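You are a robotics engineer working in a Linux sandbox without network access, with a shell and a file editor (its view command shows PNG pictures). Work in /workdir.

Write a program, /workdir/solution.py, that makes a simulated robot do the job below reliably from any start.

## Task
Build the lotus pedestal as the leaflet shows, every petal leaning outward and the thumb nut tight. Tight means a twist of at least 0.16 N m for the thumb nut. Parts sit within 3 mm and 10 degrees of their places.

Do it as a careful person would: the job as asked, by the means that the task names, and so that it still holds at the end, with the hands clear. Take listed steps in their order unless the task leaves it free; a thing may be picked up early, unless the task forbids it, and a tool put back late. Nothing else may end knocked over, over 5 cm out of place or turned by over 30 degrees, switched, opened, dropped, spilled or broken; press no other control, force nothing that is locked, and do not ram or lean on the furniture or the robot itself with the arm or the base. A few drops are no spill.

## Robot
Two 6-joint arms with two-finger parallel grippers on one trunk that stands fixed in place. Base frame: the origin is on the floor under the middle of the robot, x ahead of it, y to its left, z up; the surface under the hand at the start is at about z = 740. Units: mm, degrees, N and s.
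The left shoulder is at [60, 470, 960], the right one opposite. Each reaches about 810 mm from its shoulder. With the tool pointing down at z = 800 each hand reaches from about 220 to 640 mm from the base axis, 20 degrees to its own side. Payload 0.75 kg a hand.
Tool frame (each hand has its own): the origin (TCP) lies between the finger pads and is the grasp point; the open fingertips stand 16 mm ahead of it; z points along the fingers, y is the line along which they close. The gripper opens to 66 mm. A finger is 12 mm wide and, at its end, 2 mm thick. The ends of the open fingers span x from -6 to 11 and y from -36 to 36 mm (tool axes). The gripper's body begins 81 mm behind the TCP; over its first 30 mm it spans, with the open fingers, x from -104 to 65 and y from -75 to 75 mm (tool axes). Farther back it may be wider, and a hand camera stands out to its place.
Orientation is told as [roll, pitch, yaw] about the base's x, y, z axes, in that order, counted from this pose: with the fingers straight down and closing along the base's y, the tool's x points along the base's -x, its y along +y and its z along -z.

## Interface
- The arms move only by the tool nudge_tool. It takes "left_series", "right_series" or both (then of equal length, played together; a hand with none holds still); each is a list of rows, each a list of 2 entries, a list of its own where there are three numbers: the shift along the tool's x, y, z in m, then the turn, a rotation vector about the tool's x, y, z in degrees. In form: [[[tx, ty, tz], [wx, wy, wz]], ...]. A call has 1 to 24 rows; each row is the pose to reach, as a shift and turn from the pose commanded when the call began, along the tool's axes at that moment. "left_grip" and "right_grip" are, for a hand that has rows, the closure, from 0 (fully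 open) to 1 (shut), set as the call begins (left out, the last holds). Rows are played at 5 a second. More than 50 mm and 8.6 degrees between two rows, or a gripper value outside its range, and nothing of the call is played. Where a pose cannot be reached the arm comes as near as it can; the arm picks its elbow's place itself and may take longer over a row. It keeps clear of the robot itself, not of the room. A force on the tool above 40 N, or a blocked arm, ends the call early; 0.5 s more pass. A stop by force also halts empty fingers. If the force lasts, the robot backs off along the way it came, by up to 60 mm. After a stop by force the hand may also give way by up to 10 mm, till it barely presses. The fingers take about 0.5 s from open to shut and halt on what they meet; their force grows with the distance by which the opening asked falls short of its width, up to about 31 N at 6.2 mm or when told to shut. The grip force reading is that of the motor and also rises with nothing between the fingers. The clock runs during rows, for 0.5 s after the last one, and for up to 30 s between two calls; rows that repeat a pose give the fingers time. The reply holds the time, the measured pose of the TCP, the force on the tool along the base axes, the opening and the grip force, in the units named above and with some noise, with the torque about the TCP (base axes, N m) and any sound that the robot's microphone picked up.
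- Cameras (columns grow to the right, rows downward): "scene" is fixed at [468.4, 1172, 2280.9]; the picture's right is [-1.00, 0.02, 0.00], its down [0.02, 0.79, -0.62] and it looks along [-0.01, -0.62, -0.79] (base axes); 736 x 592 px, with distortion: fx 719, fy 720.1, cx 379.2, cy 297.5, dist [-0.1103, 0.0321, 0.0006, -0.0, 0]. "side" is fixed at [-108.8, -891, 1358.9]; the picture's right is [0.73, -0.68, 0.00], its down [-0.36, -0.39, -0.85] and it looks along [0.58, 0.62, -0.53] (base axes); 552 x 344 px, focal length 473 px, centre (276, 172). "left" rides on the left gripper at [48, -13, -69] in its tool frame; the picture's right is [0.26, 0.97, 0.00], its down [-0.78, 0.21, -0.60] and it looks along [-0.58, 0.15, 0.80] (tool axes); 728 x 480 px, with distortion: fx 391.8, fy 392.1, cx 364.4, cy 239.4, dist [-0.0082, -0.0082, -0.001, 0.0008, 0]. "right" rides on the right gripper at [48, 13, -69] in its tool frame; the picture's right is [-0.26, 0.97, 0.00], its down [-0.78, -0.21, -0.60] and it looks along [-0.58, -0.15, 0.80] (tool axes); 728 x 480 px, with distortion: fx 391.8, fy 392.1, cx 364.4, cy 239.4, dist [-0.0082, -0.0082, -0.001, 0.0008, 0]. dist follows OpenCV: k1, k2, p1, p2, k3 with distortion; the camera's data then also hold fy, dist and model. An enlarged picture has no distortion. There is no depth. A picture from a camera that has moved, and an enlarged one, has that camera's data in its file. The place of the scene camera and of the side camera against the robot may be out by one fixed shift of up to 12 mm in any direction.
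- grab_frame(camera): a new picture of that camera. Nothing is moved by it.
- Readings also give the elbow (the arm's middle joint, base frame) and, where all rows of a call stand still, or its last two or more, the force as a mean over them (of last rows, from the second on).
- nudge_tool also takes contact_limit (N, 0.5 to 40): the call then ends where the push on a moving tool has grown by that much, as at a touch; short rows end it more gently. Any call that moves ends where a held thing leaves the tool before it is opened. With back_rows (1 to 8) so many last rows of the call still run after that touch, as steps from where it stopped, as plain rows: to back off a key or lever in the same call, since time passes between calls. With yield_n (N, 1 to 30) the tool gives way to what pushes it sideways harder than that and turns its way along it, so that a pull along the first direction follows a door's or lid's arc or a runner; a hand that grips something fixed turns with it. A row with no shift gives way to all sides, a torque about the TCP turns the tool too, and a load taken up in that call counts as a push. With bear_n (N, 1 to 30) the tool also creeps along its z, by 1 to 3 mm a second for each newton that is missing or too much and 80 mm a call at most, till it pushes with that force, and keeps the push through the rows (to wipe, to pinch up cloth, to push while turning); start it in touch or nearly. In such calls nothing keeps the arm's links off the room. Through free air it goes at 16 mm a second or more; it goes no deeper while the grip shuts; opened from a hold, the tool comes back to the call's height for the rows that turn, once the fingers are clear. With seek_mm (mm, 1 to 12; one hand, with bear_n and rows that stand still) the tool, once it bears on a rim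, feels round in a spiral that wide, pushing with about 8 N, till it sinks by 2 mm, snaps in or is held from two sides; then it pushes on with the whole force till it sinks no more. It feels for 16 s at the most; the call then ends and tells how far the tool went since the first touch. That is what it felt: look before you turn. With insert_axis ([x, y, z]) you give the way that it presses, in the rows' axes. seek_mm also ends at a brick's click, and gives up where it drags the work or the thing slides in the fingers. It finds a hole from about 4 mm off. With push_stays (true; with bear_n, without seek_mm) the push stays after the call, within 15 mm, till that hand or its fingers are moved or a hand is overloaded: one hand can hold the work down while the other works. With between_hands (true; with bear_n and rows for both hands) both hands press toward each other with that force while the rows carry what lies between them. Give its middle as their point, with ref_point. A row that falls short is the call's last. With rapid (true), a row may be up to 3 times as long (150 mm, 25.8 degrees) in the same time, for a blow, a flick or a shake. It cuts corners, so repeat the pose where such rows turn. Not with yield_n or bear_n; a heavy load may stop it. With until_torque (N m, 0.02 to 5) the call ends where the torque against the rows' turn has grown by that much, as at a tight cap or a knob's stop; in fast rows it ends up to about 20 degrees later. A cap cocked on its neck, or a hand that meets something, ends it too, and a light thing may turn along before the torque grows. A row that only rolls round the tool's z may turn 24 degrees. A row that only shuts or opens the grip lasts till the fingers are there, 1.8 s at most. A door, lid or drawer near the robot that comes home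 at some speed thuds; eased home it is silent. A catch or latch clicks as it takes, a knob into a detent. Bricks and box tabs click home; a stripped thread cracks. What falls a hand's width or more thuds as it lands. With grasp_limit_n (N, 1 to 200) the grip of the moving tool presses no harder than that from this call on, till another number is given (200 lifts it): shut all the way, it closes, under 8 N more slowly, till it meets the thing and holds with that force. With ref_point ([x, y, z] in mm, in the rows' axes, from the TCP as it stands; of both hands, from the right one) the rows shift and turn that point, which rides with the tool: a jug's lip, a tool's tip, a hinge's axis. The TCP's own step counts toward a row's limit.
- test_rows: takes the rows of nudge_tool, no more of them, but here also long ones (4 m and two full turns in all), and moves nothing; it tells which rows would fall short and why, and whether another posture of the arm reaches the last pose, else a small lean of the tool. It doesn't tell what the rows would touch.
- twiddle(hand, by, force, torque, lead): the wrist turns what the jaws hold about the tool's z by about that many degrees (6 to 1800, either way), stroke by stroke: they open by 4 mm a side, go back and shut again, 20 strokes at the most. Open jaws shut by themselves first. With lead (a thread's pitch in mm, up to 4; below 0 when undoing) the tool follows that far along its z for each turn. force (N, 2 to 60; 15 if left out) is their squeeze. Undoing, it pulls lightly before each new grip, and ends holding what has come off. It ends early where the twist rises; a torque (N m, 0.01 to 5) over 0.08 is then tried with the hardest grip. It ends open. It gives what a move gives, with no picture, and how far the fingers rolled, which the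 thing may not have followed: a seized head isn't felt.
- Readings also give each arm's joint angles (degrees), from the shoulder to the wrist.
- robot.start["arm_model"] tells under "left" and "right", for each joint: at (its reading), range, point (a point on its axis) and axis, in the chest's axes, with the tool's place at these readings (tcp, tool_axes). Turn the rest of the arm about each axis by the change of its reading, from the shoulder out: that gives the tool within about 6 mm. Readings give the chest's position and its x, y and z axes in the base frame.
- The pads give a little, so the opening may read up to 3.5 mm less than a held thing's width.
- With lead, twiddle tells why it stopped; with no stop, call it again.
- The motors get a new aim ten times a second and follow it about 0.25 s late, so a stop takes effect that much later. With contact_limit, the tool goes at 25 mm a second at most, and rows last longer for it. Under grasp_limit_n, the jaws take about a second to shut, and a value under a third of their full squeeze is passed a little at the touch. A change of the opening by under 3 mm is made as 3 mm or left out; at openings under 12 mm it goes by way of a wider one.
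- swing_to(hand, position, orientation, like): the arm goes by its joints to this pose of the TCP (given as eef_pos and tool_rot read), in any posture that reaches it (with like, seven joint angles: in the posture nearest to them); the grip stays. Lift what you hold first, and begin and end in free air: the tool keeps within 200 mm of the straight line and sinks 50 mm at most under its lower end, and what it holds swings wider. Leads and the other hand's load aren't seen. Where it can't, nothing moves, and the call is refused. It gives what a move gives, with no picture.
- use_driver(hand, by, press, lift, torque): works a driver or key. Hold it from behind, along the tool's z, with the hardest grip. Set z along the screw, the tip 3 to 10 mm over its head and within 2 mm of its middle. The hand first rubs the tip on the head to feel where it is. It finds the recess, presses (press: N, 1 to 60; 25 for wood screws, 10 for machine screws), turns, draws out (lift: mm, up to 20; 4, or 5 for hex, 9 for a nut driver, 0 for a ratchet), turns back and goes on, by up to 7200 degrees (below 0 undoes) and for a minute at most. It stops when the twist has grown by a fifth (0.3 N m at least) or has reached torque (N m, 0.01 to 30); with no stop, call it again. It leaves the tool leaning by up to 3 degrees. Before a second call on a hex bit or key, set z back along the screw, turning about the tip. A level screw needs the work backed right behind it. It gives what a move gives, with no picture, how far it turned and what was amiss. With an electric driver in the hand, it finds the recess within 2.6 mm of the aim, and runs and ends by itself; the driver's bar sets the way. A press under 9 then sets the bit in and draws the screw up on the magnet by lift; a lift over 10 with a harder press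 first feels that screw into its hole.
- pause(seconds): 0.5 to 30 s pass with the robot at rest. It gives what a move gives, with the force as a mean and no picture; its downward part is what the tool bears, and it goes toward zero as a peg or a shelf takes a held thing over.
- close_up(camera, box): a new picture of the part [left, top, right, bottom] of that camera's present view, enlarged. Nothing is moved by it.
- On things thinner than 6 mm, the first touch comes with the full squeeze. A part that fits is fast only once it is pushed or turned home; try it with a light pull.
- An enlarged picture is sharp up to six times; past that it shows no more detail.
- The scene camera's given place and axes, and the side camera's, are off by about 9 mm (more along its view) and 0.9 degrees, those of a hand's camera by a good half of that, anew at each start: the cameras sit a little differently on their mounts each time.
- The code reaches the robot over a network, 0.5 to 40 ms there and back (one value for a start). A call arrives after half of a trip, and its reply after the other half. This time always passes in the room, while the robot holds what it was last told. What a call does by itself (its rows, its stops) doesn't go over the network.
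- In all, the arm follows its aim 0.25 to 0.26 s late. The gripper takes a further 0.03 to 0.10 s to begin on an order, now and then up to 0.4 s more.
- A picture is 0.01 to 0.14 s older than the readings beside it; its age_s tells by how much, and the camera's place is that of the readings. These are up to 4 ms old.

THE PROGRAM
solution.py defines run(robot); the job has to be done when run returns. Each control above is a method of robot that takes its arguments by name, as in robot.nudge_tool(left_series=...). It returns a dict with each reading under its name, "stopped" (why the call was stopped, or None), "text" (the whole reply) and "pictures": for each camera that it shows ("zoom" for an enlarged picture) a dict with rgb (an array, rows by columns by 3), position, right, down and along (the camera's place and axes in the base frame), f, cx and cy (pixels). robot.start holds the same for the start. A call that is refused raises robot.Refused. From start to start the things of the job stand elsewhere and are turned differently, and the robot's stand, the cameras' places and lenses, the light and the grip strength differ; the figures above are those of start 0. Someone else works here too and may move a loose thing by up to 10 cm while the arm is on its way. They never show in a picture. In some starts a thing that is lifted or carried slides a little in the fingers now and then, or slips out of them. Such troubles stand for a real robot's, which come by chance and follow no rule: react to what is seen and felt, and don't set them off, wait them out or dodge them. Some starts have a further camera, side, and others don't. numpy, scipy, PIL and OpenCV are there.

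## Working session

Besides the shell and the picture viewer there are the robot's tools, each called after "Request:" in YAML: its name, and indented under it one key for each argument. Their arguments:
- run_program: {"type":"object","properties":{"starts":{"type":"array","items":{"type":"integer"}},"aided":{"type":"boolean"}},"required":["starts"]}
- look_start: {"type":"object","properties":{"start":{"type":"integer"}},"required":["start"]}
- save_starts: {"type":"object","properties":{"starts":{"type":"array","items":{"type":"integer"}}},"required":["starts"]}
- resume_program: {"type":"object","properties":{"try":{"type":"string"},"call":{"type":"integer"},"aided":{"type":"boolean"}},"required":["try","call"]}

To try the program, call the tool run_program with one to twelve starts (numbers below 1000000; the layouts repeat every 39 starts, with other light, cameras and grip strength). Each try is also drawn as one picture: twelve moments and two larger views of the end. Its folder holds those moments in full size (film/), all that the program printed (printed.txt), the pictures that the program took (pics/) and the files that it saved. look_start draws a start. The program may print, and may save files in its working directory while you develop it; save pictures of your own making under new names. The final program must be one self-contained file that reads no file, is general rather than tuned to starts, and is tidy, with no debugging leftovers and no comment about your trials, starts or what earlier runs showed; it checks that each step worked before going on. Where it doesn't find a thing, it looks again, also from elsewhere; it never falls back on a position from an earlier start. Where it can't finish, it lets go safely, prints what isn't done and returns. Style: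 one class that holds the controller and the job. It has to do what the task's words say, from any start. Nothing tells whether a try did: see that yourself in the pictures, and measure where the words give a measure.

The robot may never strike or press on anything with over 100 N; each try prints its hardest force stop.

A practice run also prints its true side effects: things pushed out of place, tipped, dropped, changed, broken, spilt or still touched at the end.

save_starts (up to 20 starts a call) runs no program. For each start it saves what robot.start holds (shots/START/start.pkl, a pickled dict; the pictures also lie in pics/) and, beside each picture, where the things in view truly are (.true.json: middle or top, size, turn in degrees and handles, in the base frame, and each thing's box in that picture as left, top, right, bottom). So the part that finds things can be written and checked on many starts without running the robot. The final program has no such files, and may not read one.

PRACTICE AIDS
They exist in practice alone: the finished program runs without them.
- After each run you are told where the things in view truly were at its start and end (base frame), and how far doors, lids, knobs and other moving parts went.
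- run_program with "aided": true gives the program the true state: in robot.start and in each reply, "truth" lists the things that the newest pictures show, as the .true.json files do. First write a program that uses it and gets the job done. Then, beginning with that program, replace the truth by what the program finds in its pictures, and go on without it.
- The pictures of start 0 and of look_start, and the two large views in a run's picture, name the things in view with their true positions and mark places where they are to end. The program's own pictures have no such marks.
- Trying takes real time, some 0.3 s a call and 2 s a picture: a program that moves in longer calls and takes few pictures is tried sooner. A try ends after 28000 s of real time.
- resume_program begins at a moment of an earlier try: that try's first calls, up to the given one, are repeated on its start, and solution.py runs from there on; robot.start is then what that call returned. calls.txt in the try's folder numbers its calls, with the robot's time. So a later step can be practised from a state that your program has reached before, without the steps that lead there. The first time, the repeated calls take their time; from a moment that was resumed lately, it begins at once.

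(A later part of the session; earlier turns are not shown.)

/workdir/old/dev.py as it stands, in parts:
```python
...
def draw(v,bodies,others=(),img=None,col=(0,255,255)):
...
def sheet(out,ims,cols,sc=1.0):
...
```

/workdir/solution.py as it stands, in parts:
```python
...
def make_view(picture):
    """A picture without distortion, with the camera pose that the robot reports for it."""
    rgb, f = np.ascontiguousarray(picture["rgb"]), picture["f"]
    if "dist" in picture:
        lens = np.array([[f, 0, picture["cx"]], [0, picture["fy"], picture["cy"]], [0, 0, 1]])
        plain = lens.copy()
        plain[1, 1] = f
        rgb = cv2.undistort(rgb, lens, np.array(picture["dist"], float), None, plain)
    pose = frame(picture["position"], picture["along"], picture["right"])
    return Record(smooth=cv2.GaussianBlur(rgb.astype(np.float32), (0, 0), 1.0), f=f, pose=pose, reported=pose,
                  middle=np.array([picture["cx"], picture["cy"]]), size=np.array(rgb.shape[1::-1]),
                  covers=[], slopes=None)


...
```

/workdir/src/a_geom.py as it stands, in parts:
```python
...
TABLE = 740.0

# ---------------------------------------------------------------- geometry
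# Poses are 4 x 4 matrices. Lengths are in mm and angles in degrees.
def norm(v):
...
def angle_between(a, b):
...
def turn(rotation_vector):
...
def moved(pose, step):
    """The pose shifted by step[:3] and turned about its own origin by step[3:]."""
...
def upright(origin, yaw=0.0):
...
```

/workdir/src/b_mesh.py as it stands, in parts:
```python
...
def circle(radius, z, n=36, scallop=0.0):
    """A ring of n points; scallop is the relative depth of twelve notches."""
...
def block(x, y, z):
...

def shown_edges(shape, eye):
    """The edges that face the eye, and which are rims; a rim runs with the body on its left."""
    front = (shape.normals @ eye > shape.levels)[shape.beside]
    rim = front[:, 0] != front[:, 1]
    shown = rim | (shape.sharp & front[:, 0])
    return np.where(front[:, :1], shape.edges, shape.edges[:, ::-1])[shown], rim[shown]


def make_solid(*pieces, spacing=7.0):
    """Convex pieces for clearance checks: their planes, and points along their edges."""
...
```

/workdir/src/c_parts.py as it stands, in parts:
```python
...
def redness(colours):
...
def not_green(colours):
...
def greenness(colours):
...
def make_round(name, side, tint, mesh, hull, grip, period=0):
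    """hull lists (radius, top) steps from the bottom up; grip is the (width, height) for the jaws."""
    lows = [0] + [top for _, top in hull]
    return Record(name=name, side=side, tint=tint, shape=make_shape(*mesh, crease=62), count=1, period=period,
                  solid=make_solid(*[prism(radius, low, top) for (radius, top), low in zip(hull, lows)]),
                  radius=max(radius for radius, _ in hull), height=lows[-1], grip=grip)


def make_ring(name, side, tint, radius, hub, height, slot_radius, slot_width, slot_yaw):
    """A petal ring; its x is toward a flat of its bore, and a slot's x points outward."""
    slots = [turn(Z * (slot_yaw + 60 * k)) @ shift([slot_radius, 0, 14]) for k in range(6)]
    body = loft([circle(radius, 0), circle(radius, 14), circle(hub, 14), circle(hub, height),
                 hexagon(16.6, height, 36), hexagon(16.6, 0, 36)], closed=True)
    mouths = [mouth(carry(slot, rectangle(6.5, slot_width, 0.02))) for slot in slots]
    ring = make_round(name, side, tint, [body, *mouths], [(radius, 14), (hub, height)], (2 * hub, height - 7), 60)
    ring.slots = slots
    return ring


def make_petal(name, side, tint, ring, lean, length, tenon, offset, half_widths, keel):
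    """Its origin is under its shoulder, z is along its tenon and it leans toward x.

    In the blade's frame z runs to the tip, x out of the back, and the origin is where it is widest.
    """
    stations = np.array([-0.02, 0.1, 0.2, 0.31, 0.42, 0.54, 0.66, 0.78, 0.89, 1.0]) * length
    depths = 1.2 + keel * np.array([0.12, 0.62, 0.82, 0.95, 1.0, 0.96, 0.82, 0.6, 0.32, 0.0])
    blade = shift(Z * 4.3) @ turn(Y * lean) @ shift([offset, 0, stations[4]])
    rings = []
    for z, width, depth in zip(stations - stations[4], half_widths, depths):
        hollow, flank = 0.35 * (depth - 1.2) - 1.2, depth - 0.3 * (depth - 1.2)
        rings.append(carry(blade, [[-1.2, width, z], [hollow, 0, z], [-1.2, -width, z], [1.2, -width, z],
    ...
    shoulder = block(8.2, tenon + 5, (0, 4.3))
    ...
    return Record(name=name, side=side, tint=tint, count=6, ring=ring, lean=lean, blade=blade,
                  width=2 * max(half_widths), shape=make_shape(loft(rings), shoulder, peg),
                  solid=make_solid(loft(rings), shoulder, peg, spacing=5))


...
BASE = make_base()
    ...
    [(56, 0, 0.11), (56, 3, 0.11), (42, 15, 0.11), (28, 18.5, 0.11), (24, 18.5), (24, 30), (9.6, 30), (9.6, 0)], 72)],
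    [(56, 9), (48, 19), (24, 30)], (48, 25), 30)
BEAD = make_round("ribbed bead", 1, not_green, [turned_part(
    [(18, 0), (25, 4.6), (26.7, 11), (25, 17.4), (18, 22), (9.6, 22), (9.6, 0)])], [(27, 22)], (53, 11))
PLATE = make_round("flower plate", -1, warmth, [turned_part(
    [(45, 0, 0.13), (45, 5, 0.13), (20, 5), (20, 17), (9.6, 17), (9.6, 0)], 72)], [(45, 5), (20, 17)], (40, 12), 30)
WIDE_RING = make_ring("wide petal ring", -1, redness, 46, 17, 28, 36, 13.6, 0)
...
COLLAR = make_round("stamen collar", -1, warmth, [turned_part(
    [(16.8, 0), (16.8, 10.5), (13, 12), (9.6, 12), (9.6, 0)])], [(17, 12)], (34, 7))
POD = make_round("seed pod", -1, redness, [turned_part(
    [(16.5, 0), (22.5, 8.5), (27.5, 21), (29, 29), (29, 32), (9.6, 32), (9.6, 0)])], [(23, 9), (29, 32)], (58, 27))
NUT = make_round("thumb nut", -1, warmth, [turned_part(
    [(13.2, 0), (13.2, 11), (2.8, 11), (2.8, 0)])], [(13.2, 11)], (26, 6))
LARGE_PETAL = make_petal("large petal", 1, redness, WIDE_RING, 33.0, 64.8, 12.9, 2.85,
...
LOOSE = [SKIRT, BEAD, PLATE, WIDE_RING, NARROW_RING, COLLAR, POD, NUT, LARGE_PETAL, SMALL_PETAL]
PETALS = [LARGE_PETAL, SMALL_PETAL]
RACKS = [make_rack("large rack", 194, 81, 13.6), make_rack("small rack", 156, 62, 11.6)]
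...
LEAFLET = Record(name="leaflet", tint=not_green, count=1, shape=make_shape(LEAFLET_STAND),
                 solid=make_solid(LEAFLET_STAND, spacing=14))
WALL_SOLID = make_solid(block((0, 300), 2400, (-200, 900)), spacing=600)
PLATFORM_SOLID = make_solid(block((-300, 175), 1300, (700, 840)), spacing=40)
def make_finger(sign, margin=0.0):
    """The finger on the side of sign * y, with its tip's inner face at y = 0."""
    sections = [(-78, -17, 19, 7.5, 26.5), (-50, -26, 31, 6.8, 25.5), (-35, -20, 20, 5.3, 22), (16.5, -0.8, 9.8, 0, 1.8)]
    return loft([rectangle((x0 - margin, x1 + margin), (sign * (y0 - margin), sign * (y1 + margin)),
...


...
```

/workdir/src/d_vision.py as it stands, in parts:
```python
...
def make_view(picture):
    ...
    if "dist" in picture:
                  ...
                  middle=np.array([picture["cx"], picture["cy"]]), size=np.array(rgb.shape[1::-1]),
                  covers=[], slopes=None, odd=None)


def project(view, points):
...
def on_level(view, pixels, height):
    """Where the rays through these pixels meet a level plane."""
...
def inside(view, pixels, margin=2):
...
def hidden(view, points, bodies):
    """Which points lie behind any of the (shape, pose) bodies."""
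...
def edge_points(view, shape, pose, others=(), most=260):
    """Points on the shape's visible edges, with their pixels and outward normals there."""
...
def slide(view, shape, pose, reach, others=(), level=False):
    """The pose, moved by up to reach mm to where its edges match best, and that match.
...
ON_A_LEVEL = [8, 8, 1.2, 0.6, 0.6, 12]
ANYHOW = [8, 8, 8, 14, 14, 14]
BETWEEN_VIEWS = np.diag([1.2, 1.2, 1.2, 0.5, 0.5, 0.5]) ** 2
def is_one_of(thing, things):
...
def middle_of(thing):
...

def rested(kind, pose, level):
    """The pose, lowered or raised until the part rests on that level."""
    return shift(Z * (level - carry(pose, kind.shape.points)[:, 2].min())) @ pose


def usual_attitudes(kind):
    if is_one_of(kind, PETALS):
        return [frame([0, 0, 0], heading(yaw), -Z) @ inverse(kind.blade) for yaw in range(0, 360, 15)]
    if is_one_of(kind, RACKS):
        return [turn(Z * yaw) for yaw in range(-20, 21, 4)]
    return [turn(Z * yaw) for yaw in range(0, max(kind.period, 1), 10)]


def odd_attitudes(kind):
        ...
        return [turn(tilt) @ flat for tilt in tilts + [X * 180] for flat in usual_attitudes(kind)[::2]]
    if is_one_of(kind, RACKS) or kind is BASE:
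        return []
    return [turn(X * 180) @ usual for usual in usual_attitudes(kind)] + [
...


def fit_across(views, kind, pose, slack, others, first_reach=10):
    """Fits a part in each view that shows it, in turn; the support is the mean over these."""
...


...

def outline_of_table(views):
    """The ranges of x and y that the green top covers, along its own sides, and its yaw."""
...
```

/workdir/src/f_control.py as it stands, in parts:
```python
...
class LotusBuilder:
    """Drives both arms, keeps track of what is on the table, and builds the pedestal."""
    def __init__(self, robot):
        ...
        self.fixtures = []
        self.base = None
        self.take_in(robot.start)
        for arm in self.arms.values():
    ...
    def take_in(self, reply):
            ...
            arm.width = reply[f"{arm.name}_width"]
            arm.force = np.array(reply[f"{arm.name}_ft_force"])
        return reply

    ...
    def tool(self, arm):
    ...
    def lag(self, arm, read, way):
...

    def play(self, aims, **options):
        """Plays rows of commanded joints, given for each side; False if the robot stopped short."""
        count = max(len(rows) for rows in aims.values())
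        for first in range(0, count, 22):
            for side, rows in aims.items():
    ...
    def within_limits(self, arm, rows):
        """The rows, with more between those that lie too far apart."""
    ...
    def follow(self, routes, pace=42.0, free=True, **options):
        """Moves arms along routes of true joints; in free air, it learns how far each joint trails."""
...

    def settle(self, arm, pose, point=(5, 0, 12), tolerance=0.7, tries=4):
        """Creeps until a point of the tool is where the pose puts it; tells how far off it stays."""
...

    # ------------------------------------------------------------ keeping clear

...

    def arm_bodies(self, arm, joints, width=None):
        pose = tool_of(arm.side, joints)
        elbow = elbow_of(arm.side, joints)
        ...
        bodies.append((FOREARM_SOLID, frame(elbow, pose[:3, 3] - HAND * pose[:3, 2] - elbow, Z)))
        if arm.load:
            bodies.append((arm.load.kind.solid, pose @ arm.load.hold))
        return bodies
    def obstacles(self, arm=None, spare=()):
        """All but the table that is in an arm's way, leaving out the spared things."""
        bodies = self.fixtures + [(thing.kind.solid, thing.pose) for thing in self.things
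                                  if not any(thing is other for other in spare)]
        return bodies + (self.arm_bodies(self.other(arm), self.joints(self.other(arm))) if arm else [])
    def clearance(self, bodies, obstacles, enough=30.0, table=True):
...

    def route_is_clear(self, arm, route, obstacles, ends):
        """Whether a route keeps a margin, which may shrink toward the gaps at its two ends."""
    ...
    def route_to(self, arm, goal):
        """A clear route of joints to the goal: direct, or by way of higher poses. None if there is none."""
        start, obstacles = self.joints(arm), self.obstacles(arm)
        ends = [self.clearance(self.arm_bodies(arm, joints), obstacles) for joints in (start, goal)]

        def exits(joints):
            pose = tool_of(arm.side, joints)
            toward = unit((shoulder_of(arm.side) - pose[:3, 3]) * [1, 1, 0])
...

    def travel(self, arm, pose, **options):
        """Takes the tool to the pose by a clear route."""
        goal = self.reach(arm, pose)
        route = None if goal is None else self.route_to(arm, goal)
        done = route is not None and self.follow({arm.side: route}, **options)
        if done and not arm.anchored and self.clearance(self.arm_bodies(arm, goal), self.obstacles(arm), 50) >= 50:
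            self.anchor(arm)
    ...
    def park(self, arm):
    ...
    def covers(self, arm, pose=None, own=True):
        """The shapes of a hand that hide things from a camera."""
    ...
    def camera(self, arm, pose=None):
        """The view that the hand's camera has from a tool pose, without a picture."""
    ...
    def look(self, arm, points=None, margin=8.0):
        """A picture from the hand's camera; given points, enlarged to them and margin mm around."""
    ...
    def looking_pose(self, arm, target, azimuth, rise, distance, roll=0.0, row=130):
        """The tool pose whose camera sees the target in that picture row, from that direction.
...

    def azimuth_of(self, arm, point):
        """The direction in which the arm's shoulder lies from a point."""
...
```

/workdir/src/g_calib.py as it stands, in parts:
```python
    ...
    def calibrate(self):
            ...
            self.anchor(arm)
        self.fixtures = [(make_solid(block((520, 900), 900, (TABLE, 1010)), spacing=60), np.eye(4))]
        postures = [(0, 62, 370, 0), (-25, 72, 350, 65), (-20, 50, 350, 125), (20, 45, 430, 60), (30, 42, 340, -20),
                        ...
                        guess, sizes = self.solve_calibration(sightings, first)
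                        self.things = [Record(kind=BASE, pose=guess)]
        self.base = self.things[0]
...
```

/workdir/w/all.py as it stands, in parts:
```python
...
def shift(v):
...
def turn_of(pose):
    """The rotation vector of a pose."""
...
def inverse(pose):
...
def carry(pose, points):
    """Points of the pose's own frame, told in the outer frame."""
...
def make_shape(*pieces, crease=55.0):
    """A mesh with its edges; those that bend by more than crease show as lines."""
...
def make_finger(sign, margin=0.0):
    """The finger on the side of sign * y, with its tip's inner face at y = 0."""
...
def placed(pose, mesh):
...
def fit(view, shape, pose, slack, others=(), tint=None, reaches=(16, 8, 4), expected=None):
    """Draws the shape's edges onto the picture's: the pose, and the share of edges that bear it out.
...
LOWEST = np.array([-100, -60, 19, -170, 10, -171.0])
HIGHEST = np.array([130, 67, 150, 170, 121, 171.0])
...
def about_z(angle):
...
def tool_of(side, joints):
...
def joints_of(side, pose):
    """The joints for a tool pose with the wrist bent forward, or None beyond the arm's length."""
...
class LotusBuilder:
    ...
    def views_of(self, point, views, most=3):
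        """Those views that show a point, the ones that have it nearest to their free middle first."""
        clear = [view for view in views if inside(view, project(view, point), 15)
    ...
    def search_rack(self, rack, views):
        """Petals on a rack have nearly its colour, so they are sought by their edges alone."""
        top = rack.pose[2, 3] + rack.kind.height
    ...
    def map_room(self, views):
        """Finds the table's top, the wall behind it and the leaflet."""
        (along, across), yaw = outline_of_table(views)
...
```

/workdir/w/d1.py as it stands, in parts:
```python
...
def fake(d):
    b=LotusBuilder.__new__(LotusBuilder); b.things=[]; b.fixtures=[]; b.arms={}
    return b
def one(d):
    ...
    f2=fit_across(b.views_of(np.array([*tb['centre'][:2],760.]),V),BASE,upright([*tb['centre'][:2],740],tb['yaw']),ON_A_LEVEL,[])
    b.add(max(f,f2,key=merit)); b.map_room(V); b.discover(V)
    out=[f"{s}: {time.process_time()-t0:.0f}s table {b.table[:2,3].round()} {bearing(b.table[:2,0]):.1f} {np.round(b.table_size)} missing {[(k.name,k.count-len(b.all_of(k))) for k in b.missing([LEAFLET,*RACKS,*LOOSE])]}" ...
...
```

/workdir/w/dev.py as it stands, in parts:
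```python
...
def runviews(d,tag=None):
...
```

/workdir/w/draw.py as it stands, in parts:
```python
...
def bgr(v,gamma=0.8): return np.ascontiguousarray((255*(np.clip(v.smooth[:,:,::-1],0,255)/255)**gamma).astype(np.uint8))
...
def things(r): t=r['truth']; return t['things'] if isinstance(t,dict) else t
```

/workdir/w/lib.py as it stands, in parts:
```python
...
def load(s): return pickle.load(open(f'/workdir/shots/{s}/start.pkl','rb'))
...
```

```bash
cd /workdir; cat > w/t.py <<'E'
exec(open('/workdir/w/dev.py').read())
S=make_shape(*[placed(shift(Y*sg*33),make_finger(sg)) for sg in (1,-1)])
A={1:[],-1:[]}; ims=[]
for d in sorted(glob.glob('runs/011_start*')):
    V=runviews(d,'survey')
    for side in (1,-1):
        E=[]
        for v in [v for v in V if v.side==side][:6:2]:
            v.covers=[]; T=v.V['tools'][side]; f=fit(v,S,T,[3,3,3,.4,.4,.4],reaches=(24,16,10,6,4))
            P=inverse(T)@f.pose; E.append(np.r_[carry(P,[4.5,0,16])-[4.5,0,16],turn_of(P),f.support])
            if len(E)==1 and len(ims)<4: ims.append(draw(v,[(S,f.pose)],img=bgr(v,0.5)))
        E=np.array(E); A[side].append(E.mean(0)); print(d[-6:],side,E.mean(0),E.std(0)[:3])
for s in A: print(s,np.mean(A[s],0),np.std(A[s],0))
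sheet('/tmp/a.png',ims[:2],2)
E
python3 w/t.py
```

```text
start0 1 [-1.33  0.48 -0.94  0.13  0.06  0.37  0.67] [0.09 0.24 0.24]
start0 -1 [-0.97 -0.09 -2.14  0.    0.44 -0.33  0.67] [0.17 0.11 0.16]
start1 1 [-1.41  0.82 -1.34  0.17  0.1   0.32  0.67] [0.09 0.08 0.03]
start1 -1 [-0.76 -0.31 -1.13  0.29  0.48 -0.52  0.65] [0.09 0.24 0.08]
start2 1 [-0.97 -0.15 -1.32  0.07 -0.34  0.36  0.78] [0.18 0.25 0.38]
start2 -1 [-1.19 -0.29 -1.82 -0.22 -0.5  -0.    0.7 ] [0.28 0.3  0.42]
start4 1 [-1.08 -0.53 -0.84  0.19 -0.91  0.02  0.76] [0.09 0.16 0.22]
start4 -1 [-0.96 -0.   -3.44 -0.08  0.21 -0.66  0.77] [0.14 0.19 0.15]
start6 1 [-1.75  0.27 -0.47  0.23 -0.51  0.44  0.78] [0.26 0.23 0.21]
start6 -1 [-1.26  0.02 -1.95 -0.13  0.08 -0.56  0.7 ] [0.15 0.04 0.17]
start7 1 [-2.3   1.06  0.45  0.32 -0.24  0.25  0.72] [0.36 0.19 0.55]
start7 -1 [-1.77 -0.27 -1.25  0.31  0.05 -0.73  0.66] [0.11 0.12 0.19]
start8 1 [-1.3   0.27 -1.53  0.1  -0.57  0.74  0.73] [0.16 0.13 0.2 ]
start8 -1 [-0.97 -0.26 -1.63 -0.18 -0.03 -0.18  0.77] [0.07 0.09 0.2 ]
start9 1 [-1.17 -0.38 -1.92 -0.1  -0.15  0.61  0.69] [0.16 0.24 0.49]
start9 -1 [-0.59  0.2  -0.85 -0.24 -0.53 -0.34  0.69] [0.12 0.14 0.18]
1 [-1.41  0.23 -0.99  0.14 -0.32  0.39  0.72] [0.4  0.53 0.69 0.12 0.32 0.21 0.04]
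-1 [-1.06 -0.12 -1.78 -0.03  0.02 -0.42  0.7 ] [0.33 0.18 0.75 0.2  0.35 0.23 0.04]
```

View /tmp/a.png

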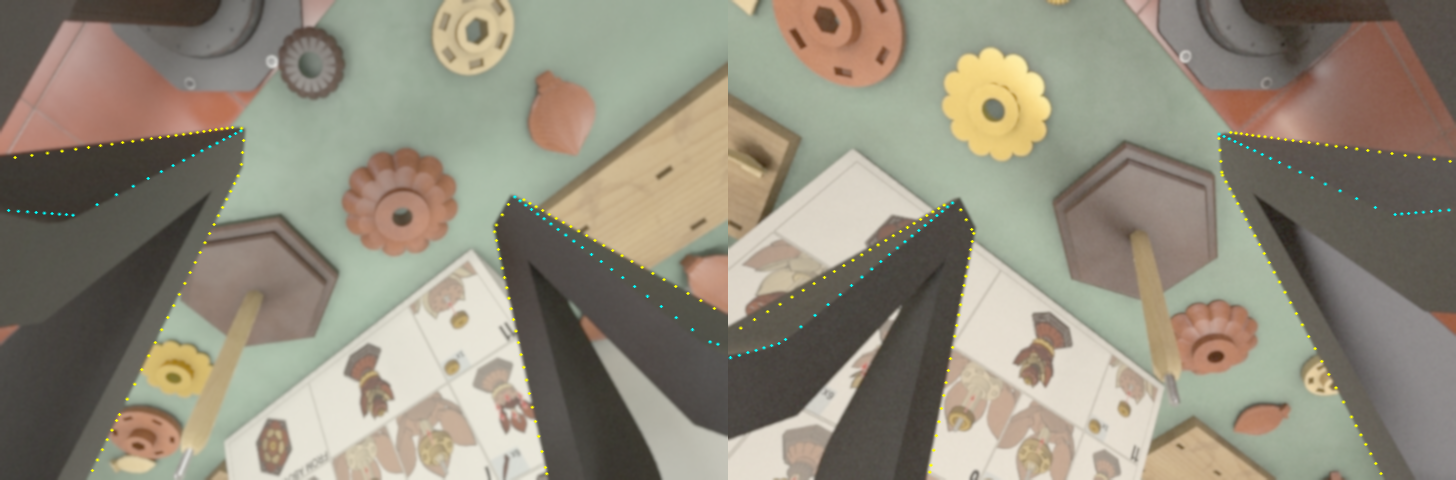

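```bash
cd /workdir; python3 - <<'E'
s=open('src/c_parts.py').read()
s=s.replace("(-35, -20, 20, 5.3, 22), (16.5, -0.8, 9.8, 0, 1.8)]","(-35, -20.5, 22, 5.3, 22), (16, -1.5, 9.3, 0, 1.8)]")
s=s.replace('grip is the (width, height) for the jaws."""','grip is its width and the fingertips\' height."""')
for a,b in (("(48, 25), 30)","(48, 21), 30)"),("(53, 11))","(53, 6.5))"),("(40, 12), 30)","(40, 8), 30)"),("(2 * hub, height - 7), 60)","(2 * hub, 17), 60)"),("(34, 7))","(33.6, 3))"),("(58, 27))","(58, 23))"),("(26, 6))","(26.4, 2.5))")):
    assert a in s,a; s=s.replace(a,b)
s=s.replace("""                  width=2 * max(half_widths), shape""","""                  outline=(stations - stations[4], half_widths), keel=1.2 + keel, thickness=2.4 + 0.65 * keel,
                  shape""")
open('src/c_parts.py','w').write(s)

s=open('src/b_mesh.py').read()
s=s.replace('''def shown_edges''','''def joined(bodies):
    """One shape made of several (shape, pose) bodies."""
    parts = []
    for shape, pose in bodies:
        points, faces = (sum(len(part[k]) for part in parts) for k in (0, 1))
        normals = shape.normals @ pose[:3, :3].T
        parts.append((carry(pose, shape.points), shape.faces + points, normals, shape.levels + normals @ pose[:3, 3],
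                      shape.edges + points, shape.beside + faces, shape.sharp))
    fields = "points", "faces", "normals", "levels", "edges", "beside", "sharp"
    return Record(**dict(zip(fields, map(np.concatenate, zip(*parts)))))


def shown_edges''')
open('src/b_mesh.py','w').write(s)

s=open('src/d_vision.py').read()
i=s.index('def fit_across'); j=s.index('def outline_of_table')
s=s[:i]+'''def fit_across(views, kind, pose, slack, others, leeway=5.0):
    """Fits a part in each view that shows it, in turn, from up to leeway mm off; then tells how well all agree."""
    for view in views:
        sight = pose[:3, 3] - view.pose[:3, 3]
        reach = int(np.clip(leeway * view.f / norm(sight), 8, 40))
        found = fit(view, kind.shape, pose, slack, others, kind.tint, (reach, reach * 2 // 3, reach // 3 + 2, 4))
        if found.support > 0.45 and found.share > 0.15:
            sunk = TABLE - 2.5 - carry(found.pose, kind.shape.points)[:, 2].min()
            pose = shift(sight * max(sunk, 0) / min(sight[2], -30)) @ found.pose
            slack, leeway = found.spread + BETWEEN_VIEWS, 4.0
    checks = [fit(view, kind.shape, pose, BETWEEN_VIEWS, others, kind.tint, (9, 4) if len(views) > 1 else (4,))
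              for view in views]
    shares = np.array([check.share for check in checks]) + 1e-6
    return Record(kind=kind, pose=pose, length=checks[0].length, share=shares.max(),
                  support=float(shares ** 2 @ [check.support for check in checks] / (shares ** 2).sum()))


def best_match(views, guesses, reach, others, possible=bool, tried=5):
    """The (kind, pose, slack) guess that explains most of the edges about it, fitted."""
    slid = [(*slide(views[0], kind.shape, pose, reach or kind.solid.radius * 0.7 + 6, others, level=True), kind, slack)
            for kind, pose, slack in guesses]
    slid.sort(key=lambda entry: -entry[1])
    chosen = [entry for index, entry in enumerate(slid)
              if sum(earlier[2] is entry[2] for earlier in slid[:index]) < tried and entry[1] > 0.45 * slid[0][1]]
    fits = [fit_across(views, kind, pose, slack, others) for pose, _, kind, slack in chosen]
    return next(filter(possible, sorted(fits, key=merit, reverse=True)), None)


def merit(found):
    return (found.support - 0.5) * np.sqrt(found.length) if found else -np.inf


def identify(views, pixel, kinds, others, possible, level=TABLE, reach=None):
    """What shows at a pixel of the first view, or None."""
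    def guesses(attitudes, slack, lift):
        for kind in kinds:
            for attitude in attitudes(kind):
                pose = rested(kind, attitude, level + lift)
                middle = carry(pose, kind.solid.middle)
                yield kind, shift(on_level(views[0], pixel, middle[2]) - middle) @ pose, slack

    found = best_match(views, guesses(usual_attitudes, ON_A_LEVEL, 0), reach, others, possible)
    if found and found.support > 0.5 and is_one_of(found.kind, PETALS):
        freed = fit_across(views, found.kind, found.pose, ANYHOW, others)
        found = freed if freed.support > found.support + 0.04 and possible(freed) else found
    if reach is None and not (found and found.support > 0.8):
        odd = best_match(views, guesses(odd_attitudes, ANYHOW, 2), reach, others, possible, tried=12)
        found = odd if odd and merit(odd) > merit(found) * 1.2 else found
    return found if found and found.support > 0.6 and found.share > 0.25 else None


'''+s[j:]
s=s.replace("    if is_one_of(kind, RACKS) or kind is BASE:\n","    if is_one_of(kind, RACKS):\n").replace(", slopes=None, odd=None)",", slopes=None)")
s=s.replace('''def rested(''','''def corners_of(kind, pose):
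    return carry(pose, kind.shape.points)


def rested(''').replace("carry(pose, kind.shape.points)[:, 2].min())) @ pose","corners_of(kind, pose)[:, 2].min())) @ pose").replace("carry(found.pose, kind.shape.points)","corners_of(kind, found.pose)")
open('src/d_vision.py','w').write(s)

s=open('src/f_control.py').read()
s=s.replace('''    def play(self, aims, **options):
        """Plays rows of commanded joints, given for each side; False if the robot stopped short."""
        count = max(len(rows) for rows in aims.values())
''','''    def play(self, aims, width=None, **options):
        """Plays rows of commanded joints, given for each side; False if the robot stopped short."""
        count = max(len(rows) for rows in aims.values())
        for side in aims if width is not None else ():
            options[f"{self.arms[side].name}_grip"] = float(np.clip(1 - width / 66, 0, 1))
''')
s=s.replace('''            arm.force = np.array(reply[f"{arm.name}_ft_force"])
''','''            if arm.load and arm.width < 0.4 * arm.load.width:
                arm.load = None
''')
i=s.index("    def settle("); j=s.index("    # ------------------------------------------------------------ keeping clear")
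s=s[:i]+'''    def settle(self, arm, pose, point=(4, 0, 14), tolerance=0.9, tries=3):
        """Creeps until a point of the tool is where the pose puts it; tells how far off it stays."""
        goal = joints_of(arm.side, pose)
        for remaining in range(tries, -1, -1):
            here = carry(self.tool(arm), point)
            miss = norm((here - carry(pose, point)) * [1, 1, 0.6])
            if miss < tolerance or not remaining or goal is None:
                return miss
            error = goal - self.joints(arm)
            effect = [norm(carry(tool_of(arm.side, self.joints(arm) + step), point) - here) for step in np.diag(error)]
            moving = (np.array(effect) > tolerance / 2) | (np.abs(error) > 0.8)
            way = np.where(moving, error < 0, arm.way)
            turned_back = arm.read + error + 0.85 * self.lag(arm, arm.read, way) + 0.15 * (arm.aim - arm.read)
            aim = np.where(way != arm.way, turned_back, arm.aim + 0.85 * error * moving)
            arm.way = way
            self.play({arm.side: self.within_limits(arm, [aim])})

    def grip(self, arm, width):
        """Opens or shuts the jaws to a width; tells the width that they reached."""
        self.play({arm.side: [arm.aim]}, width)
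        return arm.width

    def strain(self, arm, joints):
        """A cost for postures near the joints' limits or with a twisted wrist."""
        read = joints - arm.offsets
        room = np.minimum(read - LOWEST, HIGHEST - read)
        return float((np.clip(1 - room / 22, 0, 1) ** 2).sum() + (read[3] / 150) ** 2 + (read[5] / 300) ** 2)

    def ranked(self, arm, options):
        """Those options whose tool pose is in reach, cheapest first, with the posture's strain counted in."""
        reached = [(option, self.reach(arm, option.pose)) for option in options]
        for option, joints in reached:
            option.cost += np.inf if joints is None else self.strain(arm, joints)
        return sorted((option for option, joints in reached if joints is not None), key=lambda option: option.cost)

'''+s[j:]
s=s.replace('''    def arm_bodies(self, arm, joints, width=None):''','''    def arm_bodies(self, arm, joints, width=None):
        """The palm, the two fingers, the forearm and, unless a width is given, what the hand holds."""''').replace("        if arm.load:\n            bodies.append","        if arm.load and width is None:\n            bodies.append")
s=s.replace('''[(thing.kind.solid, thing.pose) for thing in self.things
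                                  if not any(thing is other for other in spare)]''','''[(thing.kind.solid, thing.pose) for thing in self.things if not is_one_of(thing, spare)]''')
s=s.replace('''    def route_is_clear(''','''    def room_for(self, arm, poses, width, obstacles, enough=10.0):
        """The least gap around a hand at these poses. Its body needs more, and its fingertips may meet the table."""
        gap = enough
        for pose in poses:
            joints = self.reach(arm, pose)
            if joints is None:
                return -np.inf
            palm, *fingers, forearm = self.arm_bodies(arm, joints, width)
            if self.clearance(fingers, []) < -1.0:
                return -1.0
            gap = self.clearance(fingers, obstacles, gap, table=False)
            gap = self.clearance([palm, forearm], obstacles, gap + 6) - 6 if gap > 0 else gap
            if gap <= 0:
                break
        return gap

    def route_is_clear(''')
s=s.replace('''    def travel(self, arm, pose, **options):
        """Takes the tool to the pose by a clear route."""
        goal = self.reach(arm, pose)
        route = None if goal is None else self.route_to(arm, goal)
        done = route is not None and self.follow({arm.side: route}, **options)
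''','''    def travel(self, arm, pose, **options):
        """Takes the tool to the pose by a clear route."""
        goal = self.reach(arm, pose)
        route = None if goal is None else self.route_to(arm, goal)
        done = route is not None and self.follow({arm.side: route}, 36.0 if arm.load else 45.0, **options)
''')
s=s.replace('''        ends = [self.clearance(self.arm_bodies(arm, joints), obstacles) for joints in (start, goal)]
''','''        ends = [self.clearance(self.arm_bodies(arm, joints), obstacles) for joints in (start, goal)]
        if ends[1] < 3:
            return None
''')
s=s.replace('''    def azimuth_of(''','''    def look_at(self, arm, points, wishes, spare=(), frame_points=None):
        """Goes to see points from the best of the wished (cost, azimuth, rise, distance) places; a view or None."""
        target = np.mean(points, axis=0)
        other = self.other(arm)
        screens = self.shapes(spare) + self.covers(other, own=False)
        screens += [(other.load.kind.shape, self.tool(other) @ other.load.hold)] if other.load else []
        options = []
        for cost, azimuth, rise, distance in wishes:
            poses = [self.looking_pose(arm, target, azimuth, rise, distance, roll) for roll in range(-180, 180, 30)]
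            blocked = hidden(self.camera(arm, poses[0]), points, screens).mean()
            options += [Record(cost=cost + 4 * blocked, pose=pose) for pose in poses]
        options = self.ranked(arm, options)
        for option in options:
            option.cost += np.abs(self.reach(arm, option.pose) - self.joints(arm)).max() / 200
        obstacles = self.obstacles(arm)
        clear = (option.pose for option in sorted(options, key=lambda option: option.cost)
                 if self.room_for(arm, [option.pose], 66, obstacles, 16) >= 16)
        if any(self.travel(arm, pose, width=None if arm.load else 66) for _, pose in zip(range(6), clear)):
            return self.look(arm, frame_points)
        return None

    def azimuth_of(''')
s=s.replace("        self.base = None\n","        self.base = self.table = self.table_size = None\n")
open('src/f_control.py','w').write(s)

s=open('src/a_geom.py').read()
s=s.replace('''# ---------------------------------------------------------------- geometry''','''def need(condition, trouble):
    """Breaks off the present step unless the condition holds."""
    if not condition:
        raise RuntimeError(trouble)
    return condition


# ---------------------------------------------------------------- geometry''')
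open('src/a_geom.py','w').write(s)
s=open('src/g_calib.py').read()
s=s.replace("Record(kind=BASE, pose=guess)]","Record(kind=BASE, pose=guess, seat=np.eye(4))]")
s=s.replace("self.fixtures = [(make_solid(block((520, 900), 900, (TABLE, 1010)), spacing=60), np.eye(4))]","self.fixtures = [(make_solid(block((520, 900), 900, (TABLE, 1010)), spacing=60), np.eye(4)),\n                         (WALL_SOLID, shift([660, 0, TABLE]))]")
open('src/g_calib.py','w').write(s)
E
cat > src/h_find.py <<'E'
    # ------------------------------------------------------------ finding things
    # A thing's seat is its pose on the base once it is built in, and None until then.

    def shapes(self, spare=()):
        return [(thing.kind.shape, thing.pose) for thing in self.things if not is_one_of(thing, spare)]

    def all_of(self, *kinds):
        return [thing for thing in self.things if is_one_of(thing.kind, kinds)]

    def built(self, *kinds):
        return [thing for thing in (self.all_of(*kinds) if kinds else self.things) if thing.seat is not None]

    def missing(self, kinds):
        held = [arm.load.kind for arm in self.arms.values() if arm.load]
        return [kind for kind in kinds if len(self.all_of(kind)) + is_one_of(kind, held) < kind.count]

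    def forget(self, thing):
        self.things = [other for other in self.things if other is not thing]

    def add(self, found, seat=None):
        if found:
            self.things.append(Record(kind=found.kind, pose=found.pose, seat=seat, failures=0))
        return found and self.things[-1]

    def possible(self, found):
        """Whether a thing could lie so: on something, and not inside another."""
        body = found.kind.solid, found.pose
        known = [(thing.kind.solid, thing.pose) for thing in self.things] + self.fixtures[:1]
        return (-7 < self.clearance([body], known, 9) < 8
                and all(norm(middle_of(found) - middle_of(other)) > 12 for other in self.things))

    def views_of(self, point, views, most=3):
        """Those views that show a point, the ones that have it nearest to their free middle first."""
        leaflets = [(LEAFLET.shape, thing.pose) for thing in self.all_of(LEAFLET)]
        clear = [view for view in views if inside(view, project(view, point), 15)
                 and not hidden(view, point[None], view.covers + leaflets)[0]]
        return sorted(clear, key=lambda view: norm(project(view, point) - view.size * [0.5, 0.3]))[:most]

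    def unexplained(self, view):
        """How densely a view shows unknown things on the table about each place, at a quarter of its size."""
        pixels = np.dstack(np.meshgrid(np.arange(0, view.size[0], 4), np.arange(0, view.size[1], 4)))
        colours, points = view.smooth[::4, ::4], on_level(view, pixels, TABLE)
        local = carry(inverse(self.table), points)
        odd = (local[..., 0] > 4 - self.table_size[0]) & (np.abs(local[..., 1]) < self.table_size[1] / 2 - 12)
        odd &= (local[..., 0] < -4) & (not_green(colours) > 0.5) | (local[..., 0] < 40) & (redness(colours) > 0.9)
        odd &= np.linalg.norm(points - view.pose[:3, 3], axis=2) < 2.2 * (view.pose[2, 3] - TABLE)
        racks = self.all_of(*RACKS)
        odd[odd] = ~hidden(view, points[odd], view.covers + self.shapes(racks))
        pale = odd & (colours[..., 0] < 1.6 * colours[..., 1])
        odd[pale] = ~hidden(view, points[pale], [(rack.kind.shape, rack.pose) for rack in racks])
        scale = view.f / norm(on_level(view, view.middle, TABLE) - view.pose[:3, 3]) / 4
        return cv2.GaussianBlur(odd.astype(np.float32), (0, 0), max(7 * scale, 0.5)), scale

    def explain(self, views, kinds, least):
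        """Seeks missing things of these kinds wherever a view is at least that dense with the unknown."""
        for view in views:
            tried = []
            while len(tried) < 14 and self.missing(kinds):
                density, scale = self.unexplained(view)
                for place in tried:
                    cv2.circle(density, place, int(22 * scale), 0, -1)
                _, most, _, place = cv2.minMaxLoc(density)
                if most < least:
                    break
                tried.append(place)
                pixel = np.array(place) * 4.0
                colours = cv2.getRectSubPix(view.smooth, (int(60 * scale) + 1,) * 2, tuple(pixel))
                likely = [kind for kind in self.missing(kinds) if kind.tint(colours).mean() > 0.12]
                seeing = self.views_of(on_level(view, pixel, TABLE + 8), views)
                if likely and (is_one_of(view, seeing[:2]) or least < 0.5):
                    more = [other for other in seeing if other is not view][:2]
                    self.add(identify([view, *more], pixel, likely, self.shapes(), self.possible))

    def search_racks(self, views, standing):
        """Petals on a rack have nearly its colour, so they are sought by their edges alone."""
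        for rack in self.all_of(*RACKS):
            for kind, slot in [(kind, slot) for kind in PETALS for slot in rack.kind.slots] if standing else ():
                pose = rack.pose @ slot @ turn(Y * 4)
                seeing = self.views_of(carry(pose, kind.solid.middle), views)
                taken = any(norm(thing.pose[:3, 3] - pose[:3, 3]) < 12 for thing in self.all_of(*PETALS))
                if seeing and self.missing([kind]) and not taken:
                    found = fit_across(seeing, kind, pose, [2, 2, 1.5, 3, 3, 3], self.shapes())
                    self.add(found.support > 0.62 and found.share > 0.35 and found)
            seeing = [] if standing else self.views_of(middle_of(rack), views)
            for first, view in enumerate(seeing):
                while self.missing(LOOSE) and self.add(identify(
                        seeing[first:] + seeing[:first], project(view, middle_of(rack)), self.missing(LOOSE),
                        self.shapes(), self.possible, TABLE + rack.kind.height, reach=100)):
                    pass

    def discover(self, views):
        """Finds the things in the views that aren't known yet, the big ones first."""
        self.explain(views, [*RACKS, *LOOSE], 0.995)
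        self.search_racks(views, standing=True)
        for least in (0.55, 0.28):
            self.explain(views, [*RACKS, *LOOSE], least)
        self.search_racks(views, standing=False)

    def review(self, views, point, radius):
        """Checks the loose things around a point against fresh views, and finds those that have moved."""
        doubtful = []
        for thing in self.all_of(*RACKS, *LOOSE):
            seeing = self.views_of(middle_of(thing), views)
            if seeing and thing.seat is None and norm(middle_of(thing) - point) < radius + thing.kind.solid.radius:
                found = fit_across(seeing, thing.kind, thing.pose, slack_of(thing), self.shapes([thing]))
                if found.support > 0.72 and found.share > 0.3:
                    thing.pose = found.pose
                elif found.share > 0.45:
                    doubtful.append((thing, found, seeing[0]))
                    self.forget(thing)
        known = list(self.things)
        self.discover(views)
        for thing, found, view in doubtful:
            new = [other for other in self.all_of(thing.kind) if not is_one_of(other, known)
                   and norm(middle_of(other) - middle_of(thing)) < 25]
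            colours = cv2.getRectSubPix(view.smooth, (21, 21), tuple(project(view, middle_of(thing))))
            if new:
                new[0].failures = thing.failures
            elif self.missing([thing.kind]) and (found.support > 0.55 or greenness(colours).mean() < 0.3
                                                 and not is_one_of(thing.kind, LOOSE)):
                self.things.append(thing)

    def map_room(self, views):
        """Finds the table's top, the wall behind it and the leaflet."""
        (along, across), yaw = outline_of_table(views)
        self.table = upright(about_z(yaw) @ [along[1], across.mean(), TABLE], yaw)
        self.table_size = along[1] - along[0], across[1] - across[0]
        self.fixtures = [(WALL_SOLID, self.table), (PLATFORM_SOLID, np.eye(4))]
        guess = self.table @ shift(X * -200)
        guesses = [(LEAFLET, guess @ turn(Z * angle), ON_A_LEVEL) for angle in range(-9, 10, 3)]
        near = sorted(views, key=lambda view: -edge_points(view, LEAFLET.shape, guess).length)[:4]
        found = [best_match(near[k:] + near[:k], guesses, 70, self.shapes(), tried=2) for k in range(len(near))]
        self.add(max(found, key=lambda match: match.support if match else 0))

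    def survey(self, arm, swerve=0.0):
        """Pictures that cover the arm's half of the table; swerve shifts them all a little."""
        self.park(self.other(arm))
        views = []
        for x, y, rise, roll in ((580, 130, 88, -30), (580, 580, 88, -30), (380, 570, 88, 170), (480, 480, 88, 150),
                                 (630, 380, 70, -150), (330, 330, 88, 150), (280, 180, 88, 150)):
            target = np.array([x + swerve, (y - swerve) * arm.side, TABLE])
            poses = (self.looking_pose(arm, target, self.azimuth_of(arm, target), rise - less, 380 - abs(swerve),
                                       roll * arm.side, 150) for less in (0, 7, 14, 22, 30))
            if any(self.travel(arm, pose, width=None if arm.load else 66) for pose in poses):
                views.append(self.look(arm))
        return views

    def search_for(self, kind):
        """Looks the table over for a part that isn't where it was, from new places each time."""
        self.searches += 1
        for side in (kind.side, -kind.side):
            if len(self.all_of(kind)) == len(self.built(kind)):
                self.review(self.survey(self.arms[side], 45 * np.sin(2.4 * self.searches)), self.base.pose[:3, 3], 1000)
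        need(len(self.all_of(kind)) > len(self.built(kind)), f"no {kind.name} is to be seen")

E
python3 - <<'E'
s=open('/workdir/src/d_vision.py').read()
s=s.replace('''def usual_attitudes''','''def lies_level(thing):
    """Whether a thing lies as on a bare top: a petal on its back, any other part upright."""
    axis = -(thing.pose @ thing.kind.blade)[:3, 0] if is_one_of(thing.kind, PETALS) else thing.pose[:3, 2]
    return angle_between(axis, Z) < 3.5


def slack_of(thing):
    return [3, 3, 1.2, 0.5, 0.5, 4] if lies_level(thing) else [3, 3, 3, 5, 5, 5]


def usual_attitudes''')
open('/workdir/src/d_vision.py','w').write(s)
s=open('/workdir/src/f_control.py').read()
s=s.replace("        self.base = self.table = self.table_size = None\n","        self.base = self.table = self.table_size = None\n        self.searches = 0\n")
open('/workdir/src/f_control.py','w').write(s)
s=open('/workdir/w/d1.py').read()
s=s.replace("b.add(max(f,f2,key=merit));","b.add(max(f,f2,key=merit),np.eye(4));").replace("b=LotusBuilder.__new__","global_add=LotusBuilder.add\n    def add(self,f,seat=None):\n        t=global_add(self,f,seat)\n        if t: t.support=f.support\n        return t\n    LotusBuilder.add=add\n    b=LotusBuilder.__new__")
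open('/workdir/w/d1.py','w').write(s)
E
time python3 w/d1.py runs/011_start*
```

```text
0: 19s table [749. -40.] -0.2 [ 445. 1374.] missing []
   low: base:0.74 leaflet:0.66
1: 23s table [744.   8.] 0.0 [ 444. 1371.] missing []
   ribbed bead [345.0, 282.0, 751.0] tilt 0 err [ 203. -786.   13.] tilt 88 sup 0.65
   low: leaflet:0.73 ribbed bead:0.65
2: 18s table [693. -94.] -0.2 [ 444. 1373.] missing []
   stamen collar [300.0, -360.0, 746.0] tilt 0 err [-5.  0.  1.] tilt 12 sup 0.83
   low: base:0.74 leaflet:0.65 large petal:0.70
4: 27s table [740.  15.] 0.5 [ 442. 1374.] missing []
   small petal [350.0, -279.0, 746.0] tilt 60 err [ -5. -44.  -1.] tilt 60 sup 0.88
   low: leaflet:0.74 large petal:0.67 small petal:0.62
6: 28s table [798.  12.] 0.0 [ 450. 1374.] missing []
   large petal [607.0, 236.0, 754.0] tilt 73 err [-1. -4. -2.] tilt 45 sup 0.75
   low: leaflet:0.72 small petal:0.75
7: 39s table [699.  12.] 0.0 [ 453. 1380.] missing []
   low: base:0.69 wide petal ring:0.70 large petal:0.64 small petal:0.75 stamen collar:0.68
8: 25s table [740.  61.] 0.2 [ 445. 1373.] missing []
   large petal [574.0, 324.0, 781.0] tilt 5 err [-6.  0. -5.] tilt 6 sup 0.67
   low: large petal:0.67 thumb nut:0.62
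9: 12s table [749. -43.] -0.2 [ 447. 1374.] missing []
   low: large petal:0.71 large petal:0.72
real	1m46.723s
user	3m19.172s
sys	0m0.726s
```

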